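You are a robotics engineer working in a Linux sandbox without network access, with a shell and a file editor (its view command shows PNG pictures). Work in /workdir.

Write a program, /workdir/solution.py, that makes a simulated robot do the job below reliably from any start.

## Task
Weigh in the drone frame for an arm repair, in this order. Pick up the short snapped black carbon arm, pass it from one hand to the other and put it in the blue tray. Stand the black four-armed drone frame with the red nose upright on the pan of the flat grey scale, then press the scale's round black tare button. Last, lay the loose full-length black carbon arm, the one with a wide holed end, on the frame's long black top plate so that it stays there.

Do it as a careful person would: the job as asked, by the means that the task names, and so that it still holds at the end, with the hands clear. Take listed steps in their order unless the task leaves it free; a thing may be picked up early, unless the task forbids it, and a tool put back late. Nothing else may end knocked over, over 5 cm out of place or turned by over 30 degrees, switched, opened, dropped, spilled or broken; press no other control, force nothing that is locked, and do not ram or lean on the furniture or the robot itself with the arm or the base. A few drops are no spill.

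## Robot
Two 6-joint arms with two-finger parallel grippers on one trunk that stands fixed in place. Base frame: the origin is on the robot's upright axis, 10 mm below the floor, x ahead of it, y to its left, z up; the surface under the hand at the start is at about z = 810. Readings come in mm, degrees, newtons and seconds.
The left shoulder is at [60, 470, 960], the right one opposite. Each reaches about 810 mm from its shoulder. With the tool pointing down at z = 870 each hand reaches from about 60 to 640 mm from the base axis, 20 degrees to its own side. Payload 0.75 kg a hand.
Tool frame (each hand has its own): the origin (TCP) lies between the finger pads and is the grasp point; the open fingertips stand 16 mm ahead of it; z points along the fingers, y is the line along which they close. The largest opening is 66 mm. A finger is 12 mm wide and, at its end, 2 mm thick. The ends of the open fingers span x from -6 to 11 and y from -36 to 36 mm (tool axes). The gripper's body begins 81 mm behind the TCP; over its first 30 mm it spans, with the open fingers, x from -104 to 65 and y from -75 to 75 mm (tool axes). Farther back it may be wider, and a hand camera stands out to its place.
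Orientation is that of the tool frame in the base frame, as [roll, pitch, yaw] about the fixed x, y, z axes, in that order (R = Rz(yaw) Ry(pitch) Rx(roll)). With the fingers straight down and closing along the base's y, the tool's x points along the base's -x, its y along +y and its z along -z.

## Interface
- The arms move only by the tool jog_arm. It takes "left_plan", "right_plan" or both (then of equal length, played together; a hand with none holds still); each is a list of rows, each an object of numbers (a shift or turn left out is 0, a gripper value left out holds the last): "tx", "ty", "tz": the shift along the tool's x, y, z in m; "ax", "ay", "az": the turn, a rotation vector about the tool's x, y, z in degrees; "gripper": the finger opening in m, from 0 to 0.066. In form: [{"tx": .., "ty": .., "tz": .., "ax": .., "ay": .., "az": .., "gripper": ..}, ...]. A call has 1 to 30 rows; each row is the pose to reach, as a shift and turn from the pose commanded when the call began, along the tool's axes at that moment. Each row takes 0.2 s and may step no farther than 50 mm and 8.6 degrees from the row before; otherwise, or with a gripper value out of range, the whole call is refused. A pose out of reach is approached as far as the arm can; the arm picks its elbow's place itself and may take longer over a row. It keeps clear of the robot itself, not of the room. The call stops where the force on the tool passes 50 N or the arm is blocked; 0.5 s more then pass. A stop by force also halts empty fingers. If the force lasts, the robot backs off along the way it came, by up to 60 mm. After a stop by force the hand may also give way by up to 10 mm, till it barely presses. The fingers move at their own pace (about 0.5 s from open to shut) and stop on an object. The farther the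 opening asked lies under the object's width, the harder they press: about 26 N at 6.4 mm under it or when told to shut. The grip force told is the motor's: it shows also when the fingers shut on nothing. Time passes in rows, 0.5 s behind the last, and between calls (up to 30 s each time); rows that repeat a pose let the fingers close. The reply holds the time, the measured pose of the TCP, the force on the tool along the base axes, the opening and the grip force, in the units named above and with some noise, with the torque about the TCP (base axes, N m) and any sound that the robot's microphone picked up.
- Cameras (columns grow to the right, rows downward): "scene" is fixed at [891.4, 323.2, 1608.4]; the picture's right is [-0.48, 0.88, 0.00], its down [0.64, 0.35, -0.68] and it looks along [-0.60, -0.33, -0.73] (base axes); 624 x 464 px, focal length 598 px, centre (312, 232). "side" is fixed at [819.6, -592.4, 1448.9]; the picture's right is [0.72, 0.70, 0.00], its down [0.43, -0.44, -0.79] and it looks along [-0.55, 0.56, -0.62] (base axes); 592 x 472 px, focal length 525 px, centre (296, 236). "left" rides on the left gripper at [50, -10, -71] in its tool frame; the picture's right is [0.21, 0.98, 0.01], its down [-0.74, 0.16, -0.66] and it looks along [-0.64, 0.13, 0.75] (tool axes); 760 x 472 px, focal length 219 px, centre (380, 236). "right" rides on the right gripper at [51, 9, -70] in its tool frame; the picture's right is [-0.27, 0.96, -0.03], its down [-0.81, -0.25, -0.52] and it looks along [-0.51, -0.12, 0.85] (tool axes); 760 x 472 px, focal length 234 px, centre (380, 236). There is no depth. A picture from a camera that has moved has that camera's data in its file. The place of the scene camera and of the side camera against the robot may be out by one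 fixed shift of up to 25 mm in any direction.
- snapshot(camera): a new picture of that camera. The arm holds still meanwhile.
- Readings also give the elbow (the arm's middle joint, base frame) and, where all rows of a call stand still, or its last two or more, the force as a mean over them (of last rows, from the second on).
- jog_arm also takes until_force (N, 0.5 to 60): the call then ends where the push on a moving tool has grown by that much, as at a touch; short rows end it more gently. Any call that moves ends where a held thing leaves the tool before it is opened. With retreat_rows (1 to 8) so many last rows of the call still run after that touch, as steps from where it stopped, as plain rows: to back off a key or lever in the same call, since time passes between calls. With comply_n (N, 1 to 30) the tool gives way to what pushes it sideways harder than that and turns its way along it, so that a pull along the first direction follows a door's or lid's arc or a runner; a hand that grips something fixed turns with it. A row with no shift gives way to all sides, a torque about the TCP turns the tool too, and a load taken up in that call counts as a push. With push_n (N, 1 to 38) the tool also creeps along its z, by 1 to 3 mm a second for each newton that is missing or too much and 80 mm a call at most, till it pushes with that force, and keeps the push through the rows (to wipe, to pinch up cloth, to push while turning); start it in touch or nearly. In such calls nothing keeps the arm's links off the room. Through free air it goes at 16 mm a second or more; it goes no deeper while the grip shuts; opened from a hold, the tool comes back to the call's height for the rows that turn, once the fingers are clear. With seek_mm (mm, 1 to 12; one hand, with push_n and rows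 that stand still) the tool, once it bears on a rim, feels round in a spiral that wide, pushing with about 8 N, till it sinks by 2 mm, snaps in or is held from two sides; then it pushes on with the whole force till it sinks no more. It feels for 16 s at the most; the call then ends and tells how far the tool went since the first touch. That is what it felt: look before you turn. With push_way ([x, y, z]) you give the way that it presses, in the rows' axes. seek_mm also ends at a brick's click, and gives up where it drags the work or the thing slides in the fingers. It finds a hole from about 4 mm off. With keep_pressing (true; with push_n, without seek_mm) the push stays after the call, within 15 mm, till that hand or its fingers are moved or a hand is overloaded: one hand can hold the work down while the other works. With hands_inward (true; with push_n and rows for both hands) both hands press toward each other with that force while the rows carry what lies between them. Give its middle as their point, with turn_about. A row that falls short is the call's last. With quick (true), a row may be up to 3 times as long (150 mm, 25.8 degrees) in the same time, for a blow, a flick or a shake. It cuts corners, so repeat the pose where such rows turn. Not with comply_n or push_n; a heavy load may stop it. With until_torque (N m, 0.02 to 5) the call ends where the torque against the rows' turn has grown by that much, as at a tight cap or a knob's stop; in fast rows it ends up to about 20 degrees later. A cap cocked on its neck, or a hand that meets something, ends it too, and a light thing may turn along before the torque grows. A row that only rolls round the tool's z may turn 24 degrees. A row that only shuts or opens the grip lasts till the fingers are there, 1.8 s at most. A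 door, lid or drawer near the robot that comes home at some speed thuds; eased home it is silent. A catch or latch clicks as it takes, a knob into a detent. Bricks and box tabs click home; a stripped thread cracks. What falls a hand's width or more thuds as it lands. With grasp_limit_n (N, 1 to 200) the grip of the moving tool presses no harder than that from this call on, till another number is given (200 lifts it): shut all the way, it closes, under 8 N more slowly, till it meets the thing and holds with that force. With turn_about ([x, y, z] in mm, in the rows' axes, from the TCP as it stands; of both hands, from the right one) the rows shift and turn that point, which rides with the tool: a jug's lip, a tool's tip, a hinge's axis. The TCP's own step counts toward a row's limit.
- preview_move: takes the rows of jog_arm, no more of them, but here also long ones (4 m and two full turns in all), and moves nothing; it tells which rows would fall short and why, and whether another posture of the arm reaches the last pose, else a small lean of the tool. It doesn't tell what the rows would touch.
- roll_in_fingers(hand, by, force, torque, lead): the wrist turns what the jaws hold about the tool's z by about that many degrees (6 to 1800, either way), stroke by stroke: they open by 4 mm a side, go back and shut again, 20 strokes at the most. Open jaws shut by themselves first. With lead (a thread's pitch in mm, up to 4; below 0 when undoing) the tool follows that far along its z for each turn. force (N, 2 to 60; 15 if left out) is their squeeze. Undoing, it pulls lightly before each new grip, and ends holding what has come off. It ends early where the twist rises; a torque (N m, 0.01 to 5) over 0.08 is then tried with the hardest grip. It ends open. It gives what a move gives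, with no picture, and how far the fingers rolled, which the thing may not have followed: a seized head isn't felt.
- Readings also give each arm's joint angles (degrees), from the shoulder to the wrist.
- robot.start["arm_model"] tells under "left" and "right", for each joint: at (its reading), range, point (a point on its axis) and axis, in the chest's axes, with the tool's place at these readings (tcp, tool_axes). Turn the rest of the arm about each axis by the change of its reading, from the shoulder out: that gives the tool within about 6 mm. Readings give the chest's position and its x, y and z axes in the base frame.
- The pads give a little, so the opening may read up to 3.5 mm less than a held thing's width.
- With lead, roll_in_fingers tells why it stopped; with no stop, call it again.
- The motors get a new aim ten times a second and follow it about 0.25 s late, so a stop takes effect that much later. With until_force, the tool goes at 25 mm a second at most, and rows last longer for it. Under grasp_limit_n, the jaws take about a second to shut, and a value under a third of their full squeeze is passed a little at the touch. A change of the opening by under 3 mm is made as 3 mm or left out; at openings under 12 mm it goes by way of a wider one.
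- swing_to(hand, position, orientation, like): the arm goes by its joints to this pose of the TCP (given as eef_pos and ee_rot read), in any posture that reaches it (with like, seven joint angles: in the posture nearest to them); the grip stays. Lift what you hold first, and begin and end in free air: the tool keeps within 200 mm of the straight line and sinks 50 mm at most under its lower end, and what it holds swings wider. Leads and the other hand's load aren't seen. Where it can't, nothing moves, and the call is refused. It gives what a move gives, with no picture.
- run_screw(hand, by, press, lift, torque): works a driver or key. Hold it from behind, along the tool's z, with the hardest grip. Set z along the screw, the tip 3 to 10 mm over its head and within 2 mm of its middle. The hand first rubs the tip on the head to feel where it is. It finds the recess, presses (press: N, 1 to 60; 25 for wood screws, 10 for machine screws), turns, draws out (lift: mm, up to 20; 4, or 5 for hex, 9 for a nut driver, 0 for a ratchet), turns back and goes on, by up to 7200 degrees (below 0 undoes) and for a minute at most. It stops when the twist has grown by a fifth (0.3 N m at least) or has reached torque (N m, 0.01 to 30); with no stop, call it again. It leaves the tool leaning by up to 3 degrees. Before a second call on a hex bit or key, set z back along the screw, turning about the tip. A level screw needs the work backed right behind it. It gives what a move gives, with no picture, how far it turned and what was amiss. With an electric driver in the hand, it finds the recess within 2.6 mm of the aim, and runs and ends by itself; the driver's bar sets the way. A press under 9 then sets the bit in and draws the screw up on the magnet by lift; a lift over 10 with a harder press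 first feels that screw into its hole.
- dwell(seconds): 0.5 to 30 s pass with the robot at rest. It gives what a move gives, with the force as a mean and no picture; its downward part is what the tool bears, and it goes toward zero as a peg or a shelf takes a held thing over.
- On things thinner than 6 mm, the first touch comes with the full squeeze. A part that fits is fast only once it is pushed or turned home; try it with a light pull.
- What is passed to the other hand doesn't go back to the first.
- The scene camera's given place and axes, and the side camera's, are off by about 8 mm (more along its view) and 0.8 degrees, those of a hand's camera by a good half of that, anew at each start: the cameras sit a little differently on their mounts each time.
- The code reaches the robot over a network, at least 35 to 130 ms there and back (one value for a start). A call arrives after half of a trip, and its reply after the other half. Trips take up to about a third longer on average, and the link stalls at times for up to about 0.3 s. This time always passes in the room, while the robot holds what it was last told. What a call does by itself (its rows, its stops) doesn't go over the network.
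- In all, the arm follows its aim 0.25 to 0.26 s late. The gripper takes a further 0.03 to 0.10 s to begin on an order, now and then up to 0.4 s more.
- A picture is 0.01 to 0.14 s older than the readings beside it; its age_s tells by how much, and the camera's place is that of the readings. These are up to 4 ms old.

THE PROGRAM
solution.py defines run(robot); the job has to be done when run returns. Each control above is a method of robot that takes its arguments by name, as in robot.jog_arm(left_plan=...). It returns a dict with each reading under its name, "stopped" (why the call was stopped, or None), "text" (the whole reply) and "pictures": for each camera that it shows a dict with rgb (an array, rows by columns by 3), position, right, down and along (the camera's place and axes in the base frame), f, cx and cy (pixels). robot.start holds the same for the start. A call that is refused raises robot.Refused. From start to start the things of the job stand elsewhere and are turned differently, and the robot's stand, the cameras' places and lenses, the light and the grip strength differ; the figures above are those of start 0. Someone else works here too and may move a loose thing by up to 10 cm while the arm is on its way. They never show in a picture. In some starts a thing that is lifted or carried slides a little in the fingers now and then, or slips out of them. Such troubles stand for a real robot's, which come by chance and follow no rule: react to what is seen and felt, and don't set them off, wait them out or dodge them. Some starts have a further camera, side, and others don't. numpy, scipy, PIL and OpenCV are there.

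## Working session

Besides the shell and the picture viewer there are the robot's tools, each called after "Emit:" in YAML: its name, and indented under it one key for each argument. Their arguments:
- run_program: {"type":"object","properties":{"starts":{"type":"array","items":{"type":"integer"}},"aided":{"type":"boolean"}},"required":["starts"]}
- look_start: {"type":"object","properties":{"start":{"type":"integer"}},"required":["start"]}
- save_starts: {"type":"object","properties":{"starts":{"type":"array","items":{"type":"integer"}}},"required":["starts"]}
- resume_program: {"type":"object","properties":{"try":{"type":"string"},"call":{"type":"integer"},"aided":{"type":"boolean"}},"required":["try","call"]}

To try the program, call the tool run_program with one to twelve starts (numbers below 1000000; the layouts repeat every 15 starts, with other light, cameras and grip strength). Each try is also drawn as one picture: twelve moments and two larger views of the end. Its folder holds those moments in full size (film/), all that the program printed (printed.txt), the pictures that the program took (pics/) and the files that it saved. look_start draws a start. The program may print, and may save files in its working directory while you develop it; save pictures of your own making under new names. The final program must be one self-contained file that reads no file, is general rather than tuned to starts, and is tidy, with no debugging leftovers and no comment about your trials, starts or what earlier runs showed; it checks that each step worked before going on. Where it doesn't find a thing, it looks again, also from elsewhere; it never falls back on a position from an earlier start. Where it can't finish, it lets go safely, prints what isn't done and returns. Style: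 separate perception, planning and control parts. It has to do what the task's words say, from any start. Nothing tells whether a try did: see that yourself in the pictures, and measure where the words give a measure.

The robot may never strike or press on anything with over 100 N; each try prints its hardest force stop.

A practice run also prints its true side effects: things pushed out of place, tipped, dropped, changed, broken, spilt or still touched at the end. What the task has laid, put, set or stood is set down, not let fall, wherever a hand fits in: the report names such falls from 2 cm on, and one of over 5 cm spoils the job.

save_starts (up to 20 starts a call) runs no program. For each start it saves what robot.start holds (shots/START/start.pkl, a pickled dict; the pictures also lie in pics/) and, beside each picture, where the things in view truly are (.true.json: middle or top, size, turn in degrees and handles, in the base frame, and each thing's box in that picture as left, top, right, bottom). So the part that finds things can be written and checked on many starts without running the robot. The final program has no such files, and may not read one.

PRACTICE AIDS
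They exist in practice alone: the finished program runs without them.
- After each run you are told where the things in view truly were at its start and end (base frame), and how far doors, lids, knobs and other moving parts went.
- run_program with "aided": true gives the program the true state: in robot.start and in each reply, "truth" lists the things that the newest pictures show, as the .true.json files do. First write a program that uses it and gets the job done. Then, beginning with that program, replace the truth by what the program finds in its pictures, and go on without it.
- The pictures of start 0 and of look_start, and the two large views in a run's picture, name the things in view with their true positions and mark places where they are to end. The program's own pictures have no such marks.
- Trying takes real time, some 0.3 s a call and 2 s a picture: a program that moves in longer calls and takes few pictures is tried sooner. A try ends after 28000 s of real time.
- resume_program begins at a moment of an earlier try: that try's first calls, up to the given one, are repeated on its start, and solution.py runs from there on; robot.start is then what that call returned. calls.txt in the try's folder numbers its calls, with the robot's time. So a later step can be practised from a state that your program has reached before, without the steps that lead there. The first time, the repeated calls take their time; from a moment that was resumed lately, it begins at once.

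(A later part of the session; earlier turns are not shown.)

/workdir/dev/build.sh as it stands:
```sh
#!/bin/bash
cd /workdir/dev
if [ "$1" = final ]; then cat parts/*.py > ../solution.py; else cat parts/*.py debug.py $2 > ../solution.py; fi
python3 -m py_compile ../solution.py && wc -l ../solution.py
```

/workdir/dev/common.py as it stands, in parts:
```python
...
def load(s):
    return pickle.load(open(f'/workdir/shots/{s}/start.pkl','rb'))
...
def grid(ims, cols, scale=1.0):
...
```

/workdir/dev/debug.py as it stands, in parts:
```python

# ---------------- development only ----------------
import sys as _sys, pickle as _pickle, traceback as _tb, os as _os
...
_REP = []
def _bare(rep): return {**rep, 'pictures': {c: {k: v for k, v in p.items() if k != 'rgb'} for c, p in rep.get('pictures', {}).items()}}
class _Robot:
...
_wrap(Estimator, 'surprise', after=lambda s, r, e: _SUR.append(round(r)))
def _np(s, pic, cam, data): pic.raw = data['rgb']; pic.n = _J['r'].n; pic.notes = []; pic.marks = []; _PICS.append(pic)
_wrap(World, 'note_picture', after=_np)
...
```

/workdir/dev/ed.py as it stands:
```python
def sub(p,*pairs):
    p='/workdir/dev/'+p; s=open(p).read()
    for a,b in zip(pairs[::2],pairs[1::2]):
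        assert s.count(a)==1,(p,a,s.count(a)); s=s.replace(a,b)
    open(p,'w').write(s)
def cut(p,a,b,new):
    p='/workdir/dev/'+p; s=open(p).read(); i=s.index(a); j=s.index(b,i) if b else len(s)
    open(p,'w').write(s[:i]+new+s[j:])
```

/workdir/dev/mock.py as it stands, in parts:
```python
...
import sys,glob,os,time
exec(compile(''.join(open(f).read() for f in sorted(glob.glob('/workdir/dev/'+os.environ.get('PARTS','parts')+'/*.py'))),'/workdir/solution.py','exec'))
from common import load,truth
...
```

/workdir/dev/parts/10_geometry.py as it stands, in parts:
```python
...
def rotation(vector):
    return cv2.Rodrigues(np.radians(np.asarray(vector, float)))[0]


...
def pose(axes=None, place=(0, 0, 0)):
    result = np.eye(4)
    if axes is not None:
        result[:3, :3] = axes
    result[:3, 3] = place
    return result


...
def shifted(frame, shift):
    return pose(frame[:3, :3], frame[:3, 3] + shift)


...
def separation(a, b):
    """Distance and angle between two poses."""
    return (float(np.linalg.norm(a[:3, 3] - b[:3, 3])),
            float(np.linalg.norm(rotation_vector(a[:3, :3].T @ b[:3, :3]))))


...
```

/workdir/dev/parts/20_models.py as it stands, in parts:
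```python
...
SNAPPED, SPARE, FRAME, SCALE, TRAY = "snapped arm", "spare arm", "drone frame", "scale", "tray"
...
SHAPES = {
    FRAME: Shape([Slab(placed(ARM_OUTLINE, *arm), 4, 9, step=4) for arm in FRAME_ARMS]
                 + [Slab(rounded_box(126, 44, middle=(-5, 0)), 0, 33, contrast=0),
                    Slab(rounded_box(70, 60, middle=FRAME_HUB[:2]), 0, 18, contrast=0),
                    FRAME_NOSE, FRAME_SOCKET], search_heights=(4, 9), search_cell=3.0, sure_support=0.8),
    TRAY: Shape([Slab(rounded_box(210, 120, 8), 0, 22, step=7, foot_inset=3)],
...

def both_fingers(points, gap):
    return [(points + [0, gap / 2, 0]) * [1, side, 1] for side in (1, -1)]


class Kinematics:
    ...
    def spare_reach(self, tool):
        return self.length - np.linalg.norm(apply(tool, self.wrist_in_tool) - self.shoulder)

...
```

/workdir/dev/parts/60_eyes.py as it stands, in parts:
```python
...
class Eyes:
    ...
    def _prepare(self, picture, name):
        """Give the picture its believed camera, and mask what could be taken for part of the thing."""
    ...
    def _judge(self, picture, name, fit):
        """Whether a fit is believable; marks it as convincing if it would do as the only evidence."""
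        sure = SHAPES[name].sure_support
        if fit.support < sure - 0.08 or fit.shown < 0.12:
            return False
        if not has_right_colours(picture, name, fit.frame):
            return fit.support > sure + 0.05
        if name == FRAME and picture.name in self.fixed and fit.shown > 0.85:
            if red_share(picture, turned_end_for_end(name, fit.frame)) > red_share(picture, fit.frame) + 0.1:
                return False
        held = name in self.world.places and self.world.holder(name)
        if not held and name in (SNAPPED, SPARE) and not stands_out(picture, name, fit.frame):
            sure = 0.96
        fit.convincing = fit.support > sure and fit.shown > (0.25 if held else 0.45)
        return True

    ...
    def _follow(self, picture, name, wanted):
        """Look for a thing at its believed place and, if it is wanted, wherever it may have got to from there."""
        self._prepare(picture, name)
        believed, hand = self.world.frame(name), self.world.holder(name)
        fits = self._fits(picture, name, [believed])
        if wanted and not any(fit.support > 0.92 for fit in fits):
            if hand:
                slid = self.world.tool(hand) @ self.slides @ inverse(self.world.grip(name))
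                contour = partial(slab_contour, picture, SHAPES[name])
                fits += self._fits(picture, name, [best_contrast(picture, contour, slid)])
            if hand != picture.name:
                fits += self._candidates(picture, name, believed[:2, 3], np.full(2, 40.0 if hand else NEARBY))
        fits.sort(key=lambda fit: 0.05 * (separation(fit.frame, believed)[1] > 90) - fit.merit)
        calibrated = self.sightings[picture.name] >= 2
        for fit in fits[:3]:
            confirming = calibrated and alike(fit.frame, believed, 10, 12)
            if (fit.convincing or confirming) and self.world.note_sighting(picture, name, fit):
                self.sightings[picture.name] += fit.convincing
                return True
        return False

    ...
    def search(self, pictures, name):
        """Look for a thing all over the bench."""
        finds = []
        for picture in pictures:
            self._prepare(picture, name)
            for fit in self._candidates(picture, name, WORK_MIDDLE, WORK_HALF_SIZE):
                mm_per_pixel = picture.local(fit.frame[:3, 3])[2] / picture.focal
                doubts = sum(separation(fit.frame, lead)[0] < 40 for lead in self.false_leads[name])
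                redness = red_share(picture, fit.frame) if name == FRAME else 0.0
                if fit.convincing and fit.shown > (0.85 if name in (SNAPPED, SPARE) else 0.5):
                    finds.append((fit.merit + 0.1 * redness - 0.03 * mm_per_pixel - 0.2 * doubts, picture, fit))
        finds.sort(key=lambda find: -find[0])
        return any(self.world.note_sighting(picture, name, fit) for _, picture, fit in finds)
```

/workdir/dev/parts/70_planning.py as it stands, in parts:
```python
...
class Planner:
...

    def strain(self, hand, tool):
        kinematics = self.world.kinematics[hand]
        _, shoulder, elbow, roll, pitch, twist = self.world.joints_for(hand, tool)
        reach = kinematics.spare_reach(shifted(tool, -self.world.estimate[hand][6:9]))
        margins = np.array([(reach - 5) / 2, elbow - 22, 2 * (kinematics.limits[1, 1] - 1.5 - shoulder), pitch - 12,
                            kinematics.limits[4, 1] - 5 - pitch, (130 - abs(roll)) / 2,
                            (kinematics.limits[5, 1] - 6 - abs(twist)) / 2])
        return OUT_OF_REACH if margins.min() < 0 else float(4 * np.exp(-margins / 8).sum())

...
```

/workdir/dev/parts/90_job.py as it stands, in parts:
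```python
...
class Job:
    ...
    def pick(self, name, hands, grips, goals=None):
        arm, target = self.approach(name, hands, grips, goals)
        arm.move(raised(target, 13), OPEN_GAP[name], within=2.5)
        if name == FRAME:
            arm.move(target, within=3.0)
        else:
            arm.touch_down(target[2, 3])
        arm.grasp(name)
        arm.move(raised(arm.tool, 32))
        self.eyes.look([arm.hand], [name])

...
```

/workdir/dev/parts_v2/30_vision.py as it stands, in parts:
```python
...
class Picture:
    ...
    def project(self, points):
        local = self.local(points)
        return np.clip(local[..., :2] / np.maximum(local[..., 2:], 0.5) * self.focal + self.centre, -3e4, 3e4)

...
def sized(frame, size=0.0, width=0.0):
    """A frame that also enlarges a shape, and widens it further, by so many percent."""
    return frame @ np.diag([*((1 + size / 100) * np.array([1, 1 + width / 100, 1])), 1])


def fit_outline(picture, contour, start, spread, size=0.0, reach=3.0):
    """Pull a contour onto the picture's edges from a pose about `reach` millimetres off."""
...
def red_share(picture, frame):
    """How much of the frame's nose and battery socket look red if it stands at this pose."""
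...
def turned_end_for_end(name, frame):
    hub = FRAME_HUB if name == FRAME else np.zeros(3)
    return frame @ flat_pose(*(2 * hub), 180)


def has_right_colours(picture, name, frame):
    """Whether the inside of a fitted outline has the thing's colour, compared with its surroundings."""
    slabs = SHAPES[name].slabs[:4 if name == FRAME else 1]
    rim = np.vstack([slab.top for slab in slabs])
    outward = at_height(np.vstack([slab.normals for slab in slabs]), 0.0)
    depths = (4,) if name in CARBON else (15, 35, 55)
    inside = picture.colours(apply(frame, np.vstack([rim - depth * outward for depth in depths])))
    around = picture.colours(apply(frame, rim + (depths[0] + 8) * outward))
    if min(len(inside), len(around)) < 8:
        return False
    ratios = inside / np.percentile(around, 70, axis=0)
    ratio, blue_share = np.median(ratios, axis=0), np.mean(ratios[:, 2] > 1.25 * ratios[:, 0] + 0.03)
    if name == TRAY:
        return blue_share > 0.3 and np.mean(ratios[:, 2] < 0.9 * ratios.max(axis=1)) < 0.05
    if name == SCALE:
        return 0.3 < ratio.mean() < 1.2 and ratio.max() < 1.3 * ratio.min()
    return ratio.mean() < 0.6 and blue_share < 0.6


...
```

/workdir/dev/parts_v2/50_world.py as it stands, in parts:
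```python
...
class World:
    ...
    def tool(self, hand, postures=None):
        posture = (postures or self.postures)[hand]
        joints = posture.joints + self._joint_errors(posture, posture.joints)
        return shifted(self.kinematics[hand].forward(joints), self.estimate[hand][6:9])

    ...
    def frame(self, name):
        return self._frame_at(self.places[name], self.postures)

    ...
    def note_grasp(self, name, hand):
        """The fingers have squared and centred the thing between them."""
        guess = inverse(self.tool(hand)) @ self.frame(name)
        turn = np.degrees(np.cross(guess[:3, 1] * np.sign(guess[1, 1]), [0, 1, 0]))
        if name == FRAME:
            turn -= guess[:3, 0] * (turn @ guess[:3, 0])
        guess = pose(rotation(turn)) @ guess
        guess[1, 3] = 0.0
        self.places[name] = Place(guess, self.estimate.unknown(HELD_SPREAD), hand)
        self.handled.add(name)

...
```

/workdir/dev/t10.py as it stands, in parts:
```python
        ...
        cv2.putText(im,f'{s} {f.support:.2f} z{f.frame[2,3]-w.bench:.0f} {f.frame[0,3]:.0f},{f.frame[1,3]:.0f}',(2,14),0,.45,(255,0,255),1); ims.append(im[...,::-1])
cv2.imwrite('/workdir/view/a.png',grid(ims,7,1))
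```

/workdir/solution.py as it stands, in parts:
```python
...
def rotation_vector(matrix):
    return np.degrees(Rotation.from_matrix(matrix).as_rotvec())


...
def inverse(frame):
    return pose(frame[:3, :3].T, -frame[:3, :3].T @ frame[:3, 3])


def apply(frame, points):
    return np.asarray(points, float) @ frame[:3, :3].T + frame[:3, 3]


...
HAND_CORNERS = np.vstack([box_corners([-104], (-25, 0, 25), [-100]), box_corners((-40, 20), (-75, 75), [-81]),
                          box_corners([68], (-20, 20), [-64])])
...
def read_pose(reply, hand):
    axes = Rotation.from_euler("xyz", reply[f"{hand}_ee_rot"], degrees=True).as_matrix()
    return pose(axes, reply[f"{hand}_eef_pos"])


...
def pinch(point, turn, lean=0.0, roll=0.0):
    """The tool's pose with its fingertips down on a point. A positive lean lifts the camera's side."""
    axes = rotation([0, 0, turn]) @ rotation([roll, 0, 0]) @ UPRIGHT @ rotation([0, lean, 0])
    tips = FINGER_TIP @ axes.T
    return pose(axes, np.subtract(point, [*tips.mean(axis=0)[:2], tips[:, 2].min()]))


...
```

```bash
cd /workdir/dev; cat > probe.py <<'E'

def run(robot):
    import re
    for hand, sy in (("left", 1), ("right", -1)):
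        T0 = read_pose(robot.start, hand)
        def pv(path):
            rows = []
            for T in path:
                c = inverse(T0) @ T
                rows.append(dict(zip(("tx", "ty", "tz", "ax", "ay", "az"), map(float, [*c[:3, 3] / 1000, *rotation_vector(c[:3, :3])]))))
            t = robot.preview_move(**{hand + "_plan": rows})["text"]
            return t
        down = T0[:3, :3]
        with open('probe.txt', 'a') as f:
            for y in (0, 120, 250) if hand == 'left' else (120,):
                for x in (120, 160, 190, 220):
                    t = pv([pinch([x, sy * y, 960], 180), pinch([x, sy * y, 780], 180)])
                    print(hand, x, y, re.findall(r"row \d: [^)]*", t) or t[:80], file=f)
                for z in (790, 810, 830):
                    t = pv([pinch([330, sy * y, z], 180), pinch([100, sy * y, z], 180)])
                    print(hand, 'inward', y, z, re.findall(r"row \d: [^)]*", t) or t[:80], file=f)
                for z in (790, 810, 830, 850):
                    t = pv([pinch([400, sy * y, 900], sy * 90), pinch([400, sy * y, 900], 0), pinch([400, sy * y, z], 0, 40), pinch([200, sy * y, z], 0, 40)])
                    print(hand, 'lean', y, z, re.findall(r"row \d: [^)]*", t) or t[:80], file=f)
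E
cat parts/*.py probe.py > ../solution.py; python3 - <<'E'
import glob
exec(''.join(open(f).read() for f in sorted(glob.glob('/workdir/dev/parts/*.py'))))
np.set_printoptions(precision=0,suppress=True)
print(apply(pinch([0,0,0],0,40),HAND_CORNERS)); print(pinch([0,0,0],0,40))
E
cat > replay.py <<'E'
"""replay(run, upto): feeds the recorded replies to that run's own program; returns its namespace stopped at a call."""
import pickle,glob,cv2,os,sys,json,numpy as np
class Stop(BaseException): pass
def replay(run,upto,patch=''):
    d=f'/workdir/runs/{run}'; start,reps=pickle.load(open(d+'/replies.pkl','rb'))
    for c,p in start['pictures'].items(): p['rgb']=cv2.imread(f'{d}/pics/000_{c}.png')[...,::-1].copy()
    class R:
        class Refused(Exception): pass
        n=0
        def __getattr__(s,name):
            def call(**k):
                if R.n>=upto: raise Stop
                kind,rep=reps[R.n]; R.n+=1; assert kind==name,(R.n,kind,name)
                if isinstance(rep,str): raise R.Refused(rep)
                for c,p in rep['pictures'].items(): p['rgb']=cv2.imread(f'{d}/raw_{R.n:03d}.png')[...,::-1].copy()
                return rep
            return call
    r=R(); r.start=start
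    src=open(d+'/solution.py').read().split('# ---------------- development only')[0]
    ns={}; exec(compile(src+patch,d+'/solution.py','exec'),ns)
    J,E=ns['Job'],ns['Eyes']; ji,tk=J.__init__,E.take
    def init(s,r): ns['job']=s; ji(s,r)
    def take(s,c):
        ns['pic']=tk(s,c)
        if R.n>=upto: raise Stop
        return ns['pic']
    J.__init__,E.take=init,take
    try: ns['run'](r)
    except Stop: pass
    return ns
E
python3 - <<'E'
import sys; sys.path.insert(0,'/workdir/dev')
from ed import *
sub('debug.py',"pic.marks = []; _PICS.append(pic)","pic.marks = []; _PICS.append(pic); pic.n and cv2.imwrite(f'raw_{pic.n:03d}.png', pic.raw[..., ::-1])")
E
ls ../runs/010_start8/pics | grep png | tr '\n' ' '; ls ../runs/010_start8/ | grep ov_ | tr '\n' ' '; df -h /workdir | tail -1
```

```text
[[-155.   25.   26.]
 [-155.    0.   26.]
 [-155.  -25.   26.]
 [ -94.   75.   52.]
 [ -94.  -75.   52.]
 [ -48.   75.   91.]
 [ -48.  -75.   91.]
 [  -0.   20.  109.]
 [  -0.  -20.  109.]]
[[  1.   0.   1. -11.]
 [  0.  -1.   0.   0.]
 [  1.   0.  -1.  16.]
 [  0.   0.   0.   1.]]
000_left.png 000_right.png 000_scene.png 000_side.png 008_right.png 010_right.png 020_right.png 024_right.png 028_left.png 030_right.png 031_left.png 047_scene.png 048_side.png 049_left.png 061_left.png 068_right.png 070_right.png 071_scene.png 072_side.png 079_right.png 081_scene.png 082_side.png 083_right.png 093_right.png 098_right.png 100_right.png 107_right.png 112_right.png 114_right.png 122_right.png 126_scene.png 127_side.png 128_right.png 140_right.png 143_scene.png 144_side.png ov_000_left.jpg ov_000_right.jpg ov_000_scene.jpg ov_000_side.jpg ov_006_right.jpg ov_008_right.jpg ov_016_right.jpg ov_019_right.jpg ov_022_left.jpg ov_024_right.jpg ov_025_left.jpg ov_036_scene.jpg ov_037_side.jpg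 ov_038_left.jpg ov_048_left.jpg ov_053_right.jpg ov_055_right.jpg ov_056_scene.jpg ov_057_side.jpg ov_063_right.jpg ov_065_scene.jpg ov_066_side.jpg ov_067_right.jpg ov_076_right.jpg ov_080_right.jpg ov_082_right.jpg ov_088_right.jpg ov_092_right.jpg ov_094_right.jpg ov_101_right.jpg ov_104_scene.jpg ov_105_side.jpg ov_106_right.jpg ov_117_right.jpg ov_120_scene.jpg ov_121_side.jpg /dev/vda        252G  2.2G   79G   3% /
```

Emit:
run_program:
  starts: [9]
  aided: true

```text
start 9: the program ran to its end; ended at 3 s after 44 calls; force stops 0; side effects: none; picture: runs/011_start9/film.png
truly, at the start (base frame, mm): snapped carbon arm middle [402.0, -283.0, 805.0], turned 30.0 degrees; parts tray top [332.0, 363.0, 806.0], turned -142.0 degrees; drone frame middle [590.0, 24.0, 820.0], turned -85.0 degrees; bench scale pan top [366.0, 42.0, 821.0], turned -97.0 degrees; bench scale tare button middle [256.0, 1.0, 822.0], slid to -0.0 (shut 0.0, open 2.0); spare carbon arm middle [274.0, -223.0, 805.0], turned -79.0 degrees; carbon top plate middle [578.0, 23.0, 834.0], turned -85.0 degrees; battery checker middle [545.0, -304.0, 816.0], turned -50.0 degrees; bench scale middle [348.0, 44.0, 812.0], turned -97.0 degrees; drone battery socket middle [522.0, 14.0, 832.0], turned -85.0 degrees; rear right drone arm middle [559.0, -36.0, 809.0], turned -123.0 degrees; parts tray middle [332.0, 363.0, 814.0], turned -142.0 degrees; main plug of the small battery middle [659.0, -260.0, 807.0], turned 77.0 degrees; main plug of the large battery middle [586.0, -392.0, 807.0], turned 69.0 degrees; middle plate with press nuts middle [599.0, 25.0, 814.0], turned -85.0 degrees; rear left drone arm middle [550.0, 78.0, 809.0], turned 133.0 degrees
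truly, at the end (base frame, mm): snapped carbon arm middle [402.0, -283.0, 805.0], turned 30.0 degrees; parts tray top [332.0, 363.0, 806.0], turned -142.0 degrees; drone frame middle [590.0, 24.0, 820.0], turned -85.0 degrees; bench scale pan top [366.0, 42.0, 821.0], turned -97.0 degrees; bench scale tare button middle [256.0, 1.0, 822.0], slid to -0.0 (shut 0.0, open 2.0); spare carbon arm middle [274.0, -223.0, 805.0], turned -79.0 degrees; carbon top plate middle [578.0, 23.0, 834.0], turned -85.0 degrees; battery checker middle [545.0, -304.0, 816.0], turned -50.0 degrees; bench scale middle [348.0, 44.0, 812.0], turned -97.0 degrees; drone battery socket middle [522.0, 14.0, 832.0], turned -85.0 degrees; rear right drone arm middle [559.0, -36.0, 809.0], turned -123.0 degrees; parts tray middle [332.0, 363.0, 814.0], turned -142.0 degrees; main plug of the small battery middle [659.0, -260.0, 807.0], turned 77.0 degrees; main plug of the large battery middle [586.0, -392.0, 807.0], turned 69.0 degrees; middle plate with press nuts middle [599.0, 25.0, 814.0], turned -85.0 degrees; rear left drone arm middle [550.0, 78.0, 809.0], turned 133.0 degrees
truly, parts that move: bench scale tare button slides from 0 (shut) to 2 (open) mm: -0 at the start, -0 to -0 on the way, -0 at the end
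```

```bash
cd /workdir/dev; ./build.sh; cat ../runs/011_start9/probe.txt | sed "s/the arm would meet the robot's body/BODY/g; s/ and 0.0 degrees//g" | cut -c1-170
```

```text
1806 ../solution.py
left 120 0 ["row 2: BODY; short by 52.0 mm; no clear posture reaches the last pose from here"]
left 160 0 ["row 2: BODY; short by 51.0 mm; no clear posture reaches the last pose from here"]
left 190 0 ["row 2: BODY; short by 14.0 mm; no clear posture reaches the last pose from here; it does with the tool turned by [-11.0, 11.0, 0.0] degrees about the base ax
left 220 0 every row is in reach
left inward 0 790 ["row 2: BODY; short by 92.0 mm; no clear posture reaches the last pose from here"]
left inward 0 810 ["row 2: BODY; short by 88.0 mm; no clear posture reaches the last pose from here"]
left inward 0 830 ["row 2: BODY; short by 82.0 mm; no clear posture reaches the last pose from here; it does with the tool turned by [0.0, 30.0, 0.0] degrees about the ba
left lean 0 790 ["row 4: BODY; short by 149.0 mm; no clear posture reaches the last pose from here"]
left lean 0 810 ["row 4: BODY; short by 4.0 mm; no clear posture reaches the last pose from here; it does with the tool turned by [0.0, 15.0, 0.0] degrees about the base 
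left lean 0 830 every row is in reach
left lean 0 850 every row is in reach
left 120 120 ["row 2: BODY; short by 53.0 mm; no clear posture reaches the last pose from here"]
left 160 120 ["row 2: BODY; short by 53.0 mm; no clear posture reaches the last pose from here"]
left 190 120 ["row 2: BODY; short by 15.0 mm; no clear posture reaches the last pose from here; it does with the tool turned by [0.0, 15.0, 0.0] degrees about the base ax
left 220 120 every row is in reach
left inward 120 790 ["row 2: BODY; short by 92.0 mm; no clear posture reaches the last pose from here"]
left inward 120 810 ["row 2: BODY; short by 88.0 mm; no clear posture reaches the last pose from here"]
left inward 120 830 ["row 2: BODY; short by 85.0 mm; no clear posture reaches the last pose from here"]
left lean 120 790 ["row 4: BODY; short by 149.0 mm; no clear posture reaches the last pose from here"]
left lean 120 810 ["row 4: BODY; short by 8.0 mm; no clear posture reaches the last pose from here; it does with the tool turned by [0.0, 30.0, 0.0] degrees about the bas
left lean 120 830 every row is in reach
left lean 120 850 every row is in reach
left 120 250 ["row 2: BODY; short by 55.0 mm; no clear posture reaches the last pose from here"]
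left 160 250 ["row 2: BODY; short by 55.0 mm; no clear posture reaches the last pose from here"]
left 190 250 ["row 2: BODY; short by 17.0 mm; no clear posture reaches the last pose from here; it does with the tool turned by [0.0, 15.0, 0.0] degrees about the base ax
left 220 250 every row is in reach
left inward 250 790 ["row 2: BODY; short by 92.0 mm; no clear posture reaches the last pose from here"]
left inward 250 810 ["row 2: BODY; short by 88.0 mm; no clear posture reaches the last pose from here"]
left inward 250 830 ["row 2: BODY; short by 85.0 mm; no clear posture reaches the last pose from here"]
left lean 250 790 ["row 4: BODY; short by 149.0 mm; no clear posture reaches the last pose from here"]
left lean 250 810 ["row 4: BODY; short by 101.0 mm; no clear posture reaches the last pose from here; it does with the tool turned by [0.0, 30.0, 0.0] degrees about the b
left lean 250 830 every row is in reach
left lean 250 850 every row is in reach
right 120 120 ["row 2: BODY; short by 54.0 mm; no clear posture reaches the last pose from here"]
right 160 120 ["row 2: BODY; short by 53.0 mm; no clear posture reaches the last pose from here"]
right 190 120 ["row 2: BODY; short by 11.0 mm; no clear posture reaches the last pose from here; it does with the tool turned by [-11.0, 11.0, 0.0] degrees about the base
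right 220 120 every row is in reach
right inward 120 790 ["row 2: BODY; short by 90.0 mm; no clear posture reaches the last pose from here"]
right inward 120 810 ["row 2: BODY; short by 86.0 mm; no clear posture reaches the last pose from here"]
right inward 120 830 ["row 2: BODY; short by 84.0 mm; no clear posture reaches the last pose from here"]
right lean 120 790 ["row 4: BODY; short by 148.0 mm; no clear posture reaches the last pose from here"]
right lean 120 810 ["row 4: BODY; short by 8.0 mm; no clear posture reaches the last pose from here; it does with the tool turned by [0.0, 15.0, 0.0] degrees about the ba
right lean 120 830 every row is in reach
right lean 120 850 every row is in reach
```

```bash
cd /workdir/dev; python3 - <<'E'
from ed import *
sub('debug.py',"; pic.n and cv2.imwrite(f'raw_{pic.n:03d}.png', pic.raw[..., ::-1])","")
sub('replay.py',"cv2.imread(f'{d}/raw_{R.n:03d}.png')","cv2.imread(files.pop(0))","    class R:","    files=[f for f in sorted(glob.glob(d+'/pics/*.png')) if '/000_' not in f]\n    class R:")
sub('parts/20_models.py','''

def both_fingers''','''BOARD_FRONT, BOARD_TOP = 180.0, 830.0  # of the board that carries the arms


def both_fingers''')
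sub('parts/70_planning.py','''        reach = kinematics.spare_reach(shifted(tool, -self.world.estimate[hand][6:9]))
''','''        as_read = shifted(tool, -self.world.estimate[hand][6:9])
        reach, (x, _, z) = kinematics.spare_reach(as_read), apply(as_read, HAND_CORNERS).T
''','''(kinematics.limits[5, 1] - 6 - abs(twist)) / 2])''','''(kinematics.limits[5, 1] - 6 - abs(twist)) / 2,
                            np.maximum(x - BOARD_FRONT - 3, z - BOARD_TOP - 15).min()])''',
'''    def strain(self, hand, tool):
''','''    def strain(self, hand, tool):
        """A cost that grows as the arm nears the ends of its reach and of its joints' ranges, or the robot's board."""
''')
sub('parts/60_eyes.py','''        if name == FRAME and picture.name in self.fixed and fit.shown > 0.85:
            if red_share(picture, turned_end_for_end(name, fit.frame)) > red_share(picture, fit.frame) + 0.1:
                return False
''','','''        fits.sort(key=lambda fit: 0.05 * (separation(fit.frame, believed)[1] > 90) - fit.merit)
''','''        if name == FRAME:
            fits = [fit for fit in fits if separation(fit.frame, believed)[1] < 90]
        fits.sort(key=lambda fit: 0.05 * (separation(fit.frame, believed)[1] > 90) - fit.merit)
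''','''                redness = red_share(picture, fit.frame) if name == FRAME else 0.0
                if fit.convincing and fit.shown > (0.85 if name in (SNAPPED, SPARE) else 0.5):
''','''                redness = nose_lead(picture, fit.frame) if name == FRAME else 0.0
                if fit.convincing and redness > -0.1 and fit.shown > (0.85 if name in (SNAPPED, SPARE) else 0.5):
''')
sub('parts/30_vision.py','''def has_right_colours''','''def nose_lead(picture, frame):
    """How much better the red parts fit a frame at this pose than one that faces the other way."""
    return red_share(picture, frame) - red_share(picture, turned_end_for_end(FRAME, frame))


def has_right_colours''')
E
cat > r1.py <<'E'
import sys; from replay import *; from common import grid
ims=[]
for a in sys.argv[2:]:
    run,n=a.split(':'); ns=replay(run,int(n)); globals().update({k:v for k,v in ns.items() if k not in('run',)})
    name=ns[sys.argv[1]]; e,w=job.eyes,job.world; e._prepare(pic,name); T=w.frame(name)
    con=partial(slab_contour,pic,SHAPES[name]); tilt=10 if name in w.handled else 3
    f=fit_outline(pic,con,T,[15,15,15,tilt,tilt,8,2],w.estimate[name][0],reach=3.5*SHAPES[name].search_cell)
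    im=(255*(pic.colour/255)**.6).astype(np.uint8)
    for F,c in ((T,(255,0,0)),)+(((f.frame,(0,255,0)),) if f else ()):
        F=sized(F,*w.estimate[name])
        for u in pic.project(apply(F,con(F)[0])).round().astype(int): cv2.circle(im,tuple(u),1,c,-1)
    print(a,f and (round(f.support,2),round(f.shown,2),np.round(separation(f.frame,T),1),has_right_colours(pic,name,f.frame)),has_right_colours(pic,name,T),w.estimate[name]); ims.append(im[...,::-1])
cv2.imwrite('/workdir/view/a.png',grid(ims,2))
E
(python3 mock.py 0 15 > o2.txt 2>&1 & python3 r1.py FRAME 010_start8:55 010_start4:$(grep -B1 "drone frame NOT" ../runs/010_start4/log.txt | grep -oE '#[0-9]+' | tr -d '#') 010_start2:$(grep -B1 "drone frame NOT" ../runs/010_start2/log.txt | grep -oE '#[0-9]+' | tr -d '#'); wait); grep -v "sp The job is done" o2.txt
```

```text
010_start8:55 (0.68, np.float64(0.76), array([3.2, 1.4]), np.True_) True [0.94141267 0.1566567 ]
010_start4:56 (0.58, np.float64(0.86), array([0.7, 0.4]), np.True_) True [ 0.89789869 -0.13617842]
010_start2:55 (0.42, np.float64(0.45), array([7.7, 2.8]), np.True_) True [ 1.1271095  -0.22072914]
```

View /workdir/view/a.png

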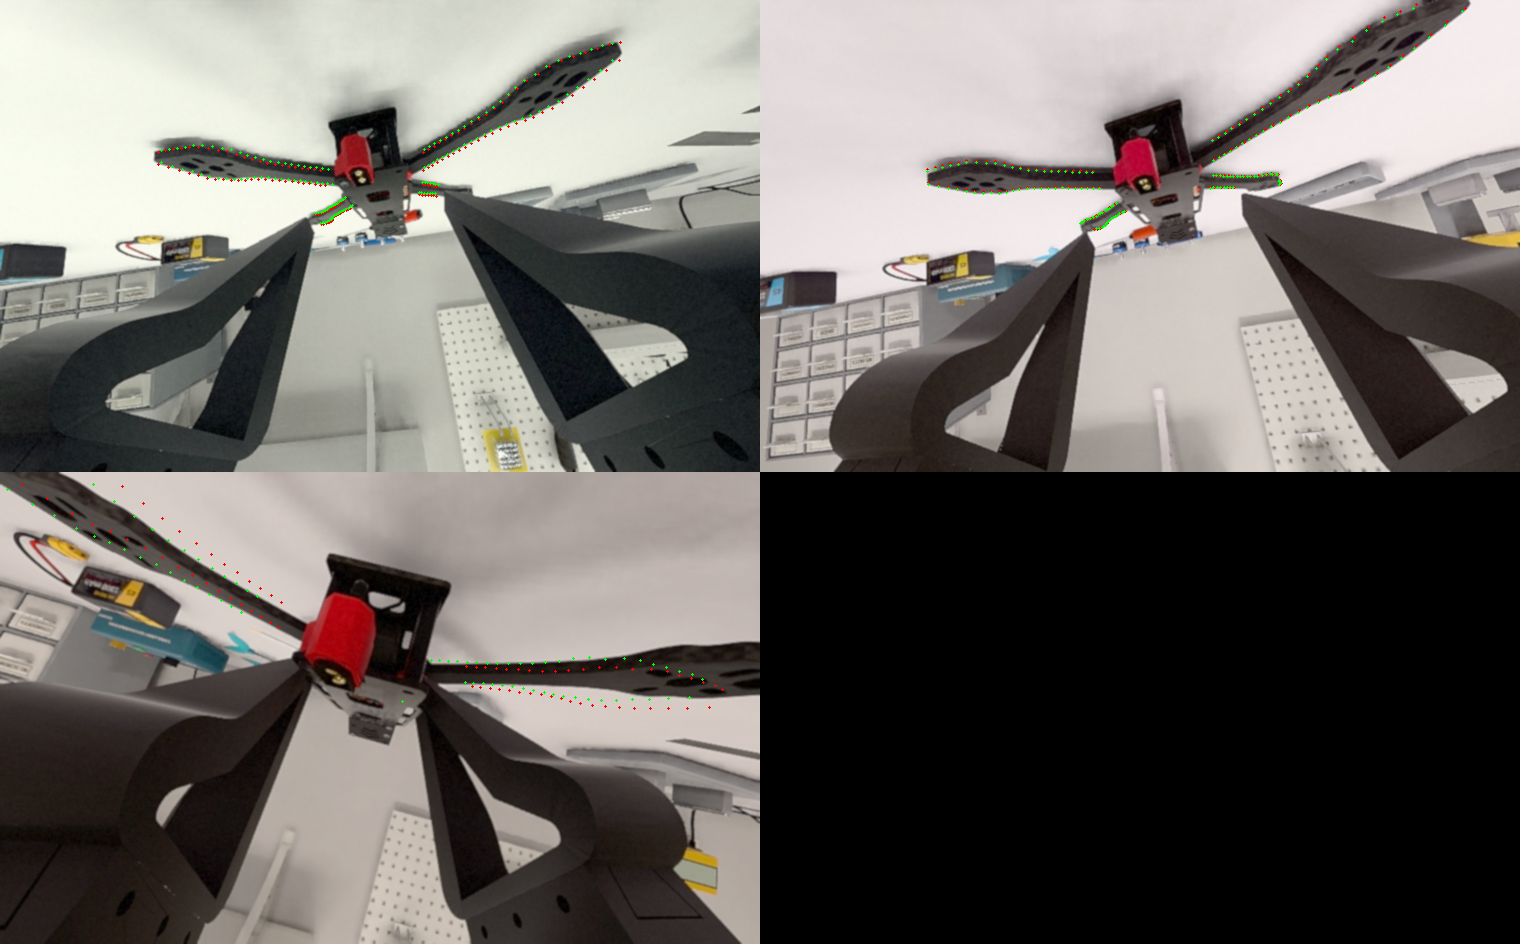

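```bash
cd /workdir/runs; for d in 008_* 009_* 010_*; do echo -n "$d: "; grep -E "plan drone" $d/log.txt | tail -1 | awk '{printf "%s %s %s | ", $4,$8,$9}'; grep -B12 "GRASP drone" $d/log.txt | grep -E "drone frame (seen|NOT)" | tail -1 | sed -E 's/.*\([^ ]* (y[^)]*)\).*\] (.*)/\1 true \2 | /' | tr -d '\n';  grep -A6 "GRASP drone" $d/log.txt | grep -E "GRASP|drone frame (seen|NOT)" | sed -E 's/.*(seen|SEEN) \([^ ]* (y[^)]*)\) (\[[^]]*\]).*\] (.*)/\1 \2 \3 true \4/; s/ +/ /g' | tr '\n' ' '; echo; done
```

```text
008_start1: 
008_start10: left y-172 t-45,0) |  GRASP drone frame 41.1 seen y7 t-0,0 [ 0.3 3.4 -1.5 1.7 -0.8 -0.1] true 9.0 2 
008_start2: left y-176 t-45,-7) | y9 t0,-0 true 9.0 0 |  GRASP drone frame 40.8 seen y-2 t-3,-2 [-9.4 -0.1 15.5 -3.9 2.4 2.5] true 8.0 2 
008_start3: left y-174 t-38,0) | y7 t-0,0 true 6.0 0 |  GRASP drone frame 40.7 seen y8 t-1,1 [ 0. -0.3 -0.1 -1.2 0.1 -1.9] true 8.0 1 
009_start1: right y-173 t-38,0) | y7 t-0,0 true 7.0 0 |  GRASP drone frame 39.9 seen y7 t-1,0 [ 0.2 0.1 -1.3 -0.4 -0. -0.1] true 6.0 1 
009_start2: left y-176 t-45,-7) | y9 t0,-0 true 9.0 0 |  GRASP drone frame 40.6 SEEN y-4 t0,-1 [0. 0. 0. 0. 0. 0.] true 7.0 0 
009_start4: right y177 t-45,0) | y-2 t0,0 true -2.0 0 |  GRASP drone frame 40.5 seen y-2 t-0,0 [-1.2 0.2 -0.7 -0.3 0.2 -0.3] true -2.0 0 
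009_start5: left y-170 t-38,0) | y10 t0,0 true 10.0 0 |  GRASP drone frame 41.8 seen y10 t0,-0 [ 0.2 0.1 -0.1 -0. 0.1 -0.4] true 10.0 1 
009_start6: right y-173 t-38,0) | y7 t-0,-0 true 7.0 0 |  GRASP drone frame 40.0 seen y6 t-1,-1 [-0.8 0.3 -1.5 0. 0.7 -0.4] true 6.0 1 
009_start7: right y-175 t-38,0) | y5 t0,0 true 5.0 0 |  GRASP drone frame 39.3 seen y6 t-0,-0 [-4.2 0.2 2.1 -0. -0. -0.4] true 6.0 0 
010_start2: left y-176 t-45,-7) | y9 t0,-0 true 9.0 0 |  GRASP drone frame 42.8 SEEN y-3 t1,-1 [0. 0. 0. 0. 0. 0.] true 9.0 1 
010_start4: right y177 t-45,0) | y-3 t0,0 true -2.0 0 |  GRASP drone frame 39.0 seen y-2 t-0,-1 [-2.1 0.4 -0.1 -0.3 -0.2 -0.7] true -1.0 1 
010_start6: right y-173 t-38,0) | y7 t-0,-0 true 7.0 0 |  GRASP drone frame 40.0 seen y7 t-1,-0 [-0.2 0.1 -0. -0.1 -0. -0.5] true 7.0 0 
010_start7: right y-175 t-38,-0) | y5 t0,-0 true 5.0 0 |  GRASP drone frame 40.5 seen y6 t-0,-0 [-1.5 -0.2 0.2 -0.3 -0.1 -0.6] true 6.0 0 
010_start8: right y-178 t-45,-0) | y2 t0,0 true 2.0 0 |  GRASP drone frame 41.8 seen y1 t0,0 [ 0.7 0.1 -0.5 0.4 0.1 0.5] true 1.0 0 
010_start9: left y-176 t-45,0) | y5 t-0,0 true 5.0 0 |  GRASP drone frame 40.8 seen y3 t-0,0 [-0.4 -0.4 0.2 1.2 0.1 1.5] true 3.0 0 
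```

```bash
cd /workdir/dev; cat t5.py; (python3 t5.py 0 20 > o1.txt 2>&1 & python3 t5.py 20 40 > o2.txt 2>&1; wait); cat o1.txt o2.txt | cut -c1-150
```

```text
import sys,time,os,glob
exec(''.join(open(f).read() for f in sorted(glob.glob('/workdir/dev/parts/[0-6]*.py'))))
from common import load,truth,grid,save
from proto import truth_poses
np.set_printoptions(precision=1,suppress=True,linewidth=200)
S=sorted(int(x) for x in os.listdir('../shots'))
NM=dict(snapped=SNAPPED,spare=SPARE,drone=FRAME,scale=SCALE,tray=TRAY)
class R: pass
sur=[]
_s=Estimator.surprise
def surprise(self,e):
    v=_s(self,e); sur.append(round(v)); return v
Estimator.surprise=surprise
for s in S[int(sys.argv[1]):int(sys.argv[2])]:
    r=R(); r.start=st=load(s); W={NM[k]:v for k,v in truth_poses(truth(s).values()).items()}; t=time.time(); sur.clear()
    w=World(st); e=Eyes(r,w); pics={c:w.note_picture(c,d) for c,d in st['pictures'].items()}
    line=f'{s} '
    for n in SHAPES:
        if not e.search([pics[c] for c in e.fixed],n): line+=' NO '+n
    for c in e.fixed+list(HANDS):
        seen=e.study([pics[c]],SHAPES); line+=f' {c[:2]}:'+''.join(n[1] if n in seen else '-' for n in SHAPES)
    A=np.array([w.frame(n)[:2,3] for n in W if n in w.places]);B=np.array([W[n][:2,3] for n in W if n in w.places])
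    A=(A-A.mean(0))@[1,1j];B=(B-B.mean(0))@[1,1j];z=(B*A.conj()).sum();res=abs(A*z/abs(z)-B)
    print(line,list(e.finger_sightings.values()),'res',res.max().round(1),[(n,round(wrapped(yaw_of(w.frame(n))-yaw_of(W[n])))) for n in W if n!=TRAY and abs(wrapped(yaw_of(w.frame(n))-yaw_of(W[n])))>5],'sur',max(sur),int(np.median(sur)),'sz',np.array([w.estimate[n][0] for n in SHAPES]),round(time.time()-t),'s',flush=True)
0  sc:rrcpn si:rrcpn ri:rrcpn le:-rcp- [1, 1] res 3.0 [] sur 7 2 sz [ 1.6 -0.   0.2  1.4 -4.3] 7 s
1  sc:rrcpn si:rrcpn ri:rrcpn le:-rcpn [1, 1] res 2.1 [] sur 10 1 sz [ 1.5  0.2 -0.   1.3 -2.6] 9 s
2  sc:rrcpn si:rrcpn ri:----n le:rrcp- [1, 1] res 2.6 [] sur 8 1 sz [ 1.8 -0.8  0.6  1.2 -3.2] 9 s
3  sc:rrcpn si:rrcpn ri:---pn le:rrcpn [1, 1] res 1.2 [] sur 17 1 sz [ 1.4  0.5  0.5  0.9 -3.6] 8 s
4  sc:rrcpn si:rrcpn ri:r-cpn le:-rcp- [1, 1] res 0.8 [] sur 7 1 sz [ 1.   0.5  0.2  0.8 -2.5] 8 s
5  sc:rrcpn si:rrcpn ri:----n le:rrcp- [1, 1] res 5.0 [] sur 14 2 sz [ 1.9  0.2  1.1  1.5 -6. ] 7 s
6  sc:rrcpn si:rrcpn ri:---pn le:rrcpn [1, 1] res 1.4 [] sur 34 1 sz [ 1.3 -0.3  0.2  1.4 -2.7] 7 s
7  sc:rrcpn si:rrcpn ri:r-cpn le:rrcp- [1, 1] res 2.3 [] sur 12 1 sz [ 1.4 -0.8  0.2  1.2 -3. ] 7 s
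8  sc:rrcpn si:rrcpn ri:rrcpn le:rrc-n [1, 1] res 3.3 [] sur 16 1 sz [ 1.6  0.9  0.6  1.5 -3.5] 8 s
9  sc:rrcpn si:rrcpn ri:---pn le:rrcpn [1, 1] res 0.8 [] sur 6 1 sz [ 0.6  0.2  0.   0.1 -2.4] 8 s
10  sc:rrcpn si:rrcpn ri:--cpn le:rrc-n [1, 1] res 3.5 [] sur 9 1 sz [ 1.5  0.7  0.7  0.9 -5.2] 7 s
11  sc:rrcpn si:rrcpn ri:r--pn le:rrcpn [1, 1] res 2.6 [] sur 12 2 sz [ 1.7  0.4  0.5  1.  -6.6] 7 s
12  sc:rrcpn si:rrcpn ri:r-cpn le:rrcpn [1, 1] res 1.5 [] sur 11 1 sz [ 1.3  0.  -0.2  0.7 -2.7] 7 s
13  sc:rrcpn si:rrcpn ri:--c-n le:rrcpn [1, 1] res 3.2 [] sur 19 1 sz [ 1.8  1.   0.4  1.3 -2.1] 7 s
14  sc:rrcpn si:rrcpn ri:--cp- le:rrcpn [1, 1] res 3.1 [] sur 5 1 sz [ 1.6  0.9  0.2  0.9 -5. ] 7 s
15  sc:rrcpn si:rrcpn ri:rrcpn le:rrcp- [1, 1] res 1.5 [] sur 6 1 sz [ 1.2  0.2 -0.5  0.9 -4.4] 7 s
16  sc:rrcpn si:rrcpn ri:r-cpn le:-rcpn [1, 1] res 1.8 [] sur 7 1 sz [ 1.5 -0.6 -0.1  0.9 -2.3] 7 s
17  sc:rrcpn si:rrcpn ri:r-cpn le:rrcp- [1, 1] res 2.5 [] sur 19 1 sz [ 2.  -0.   0.9  1.3 -4.9] 7 s
18  sc:rrcpn si:rrcpn ri:-rcpn le:-rcpn [1, 1] res 2.0 [] sur 17 1 sz [ 1.4  0.3  0.4  1.  -2.5] 7 s
19  sc:rrcpn si:rrcpn ri:rrcpn le:rrcpn [1, 1] res 1.7 [] sur 12 1 sz [ 1.5  0.9  0.6  1.  -2.9] 7 s
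20  sc:rrcpn si:rrcpn ri:----- le:rrcpn [1, 1] res 3.8 [] sur 17 1 sz [ 1.5  0.1  0.8  1.  -2.5] 8 s
21  sc:rrcpn si:rrcpn ri:-r-pn le:-r-pn [1, 1] res 4.1 [] sur 35 2 sz [ 1.3 -0.1 -0.2  1.  -3.2] 9 s
22  sc:rrcpn si:rrcpn ri:r-cpn le:rrcp- [1, 1] res 4.1 [] sur 8 1 sz [ 2.   0.8  0.7  1.4 -5.8] 9 s
23  sc:rrcpn si:rrcpn ri:rrcpn le:rrcpn [1, 1] res 2.5 [] sur 16 1 sz [ 1.3  0.4  0.4  0.9 -5.1] 8 s
24  sc:rrcpn si:rrc-n ri:---pn le:rrcp- [1, 1] res 2.0 [] sur 4 1 sz [ 1.4  0.4  0.1  0.8 -3.8] 8 s
25  sc:rrcpn si:rrcpn ri:--cpn le:rrcp- [1, 1] res 3.4 [] sur 11 1 sz [ 1.7  0.3  0.4  1.4 -3.1] 7 s
26  sc:rrcpn si:rrcpn ri:--cpn le:-r--- [1, 1] res 1.6 [] sur 13 1 sz [ 1.1  0.3 -0.2  0.4 -3.9] 7 s
27  sc:rrcpn si:rrcpn ri:--cpn le:rrcp- [1, 1] res 2.0 [] sur 10 1 sz [ 1.3  1.1  0.3  0.8 -2.2] 7 s
28  sc:rrcpn si:rrcpn ri:----n le:rrcpn [1, 1] res 1.7 [] sur 15 1 sz [ 1.3  0.9 -0.1  0.7 -2.7] 8 s
29  sc:rrcpn si:rrcpn ri:r-cp- le:rrcpn [1, 1] res 1.4 [] sur 16 1 sz [ 1.3 -0.5 -0.3  0.8 -2.5] 7 s
1030  sc:rrcpn si:rrcpn ri:--cpn le:rrcpn [1, 1] res 4.3 [] sur 10 1 sz [ 1.8  0.1  0.6  1.5 -5.3] 7 s
1031  sc:rrcpn si:rrcpn ri:r-cpn le:rrc-- [1, 1] res 1.1 [] sur 22 1 sz [ 1.3 -0.1 -0.1  0.3 -3.6] 8 s
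20032  sc:rrcpn si:rrcpn ri:-r-pn le:rrcp- [1, 1] res 3.7 [] sur 7 1 sz [ 1.8  0.4  0.7  1.8 -5.5] 8 s
20033  sc:rrcpn si:rrcpn ri:-rcpn le:rrcpn [1, 1] res 1.5 [] sur 13 1 sz [ 1.3  0.  -0.1  0.8 -4.3] 7 s
300034  sc:rrcpn si:rrcpn ri:rrcpn le:rrcpn [1, 1] res 1.1 [] sur 5 1 sz [ 1.   0.4  0.   0.6 -2.9] 7 s
300035  sc:rrcpn si:rrcpn ri:---pn le:rrcp- [1, 1] res 2.6 [] sur 15 1 sz [ 1.5  0.  -0.1  0.8 -3.5] 8 s
777036  sc:rrcpn si:rrcpn ri:r-cpn le:rrcp- [1, 1] res 4.4 [] sur 24 2 sz [ 2.6 -1.6  1.2  1.9 -5.4] 7 s
777037  sc:rrcpn si:rrcpn ri:r-cpn le:rrc-n [1, 1] res 2.5 [] sur 10 1 sz [ 1.7  0.8  0.4  1.5 -3.9] 7 s
999038  sc:rrcpn si:rrcpn ri:-rcpn le:rrcpn [1, 1] res 1.6 [] sur 18 2 sz [ 1.2  0.6 -0.1  0.5 -4.2] 7 s
999039  sc:rrcpn si:rrcpn ri:---pn le:rrcpn [1, 1] res 1.5 [] sur 3 1 sz [ 1.1  0.  -0.2  0.5 -3.1] 7 s
```

```bash
cd /workdir/dev; python3 - <<'E'
from ed import *
cut('parts/50_world.py','        """The fingers have squared','        guess[1, 3] = 0.0','''        """The fingers have centred the thing between them and, if it is light, squared it."""
        guess = inverse(self.tool(hand)) @ self.frame(name)
        if name != FRAME:
            guess = pose(rotation(np.degrees(np.cross(guess[:3, 1] * np.sign(guess[1, 1]), [0, 1, 0])))) @ guess
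''')
sub('parts/50_world.py','        guess[1, 3] = 0.0\n','        guess[1, 3] += inverse(guess)[1, 3] / guess[1, 1]\n')
E
./build.sh
```

```text
1812 ../solution.py
```

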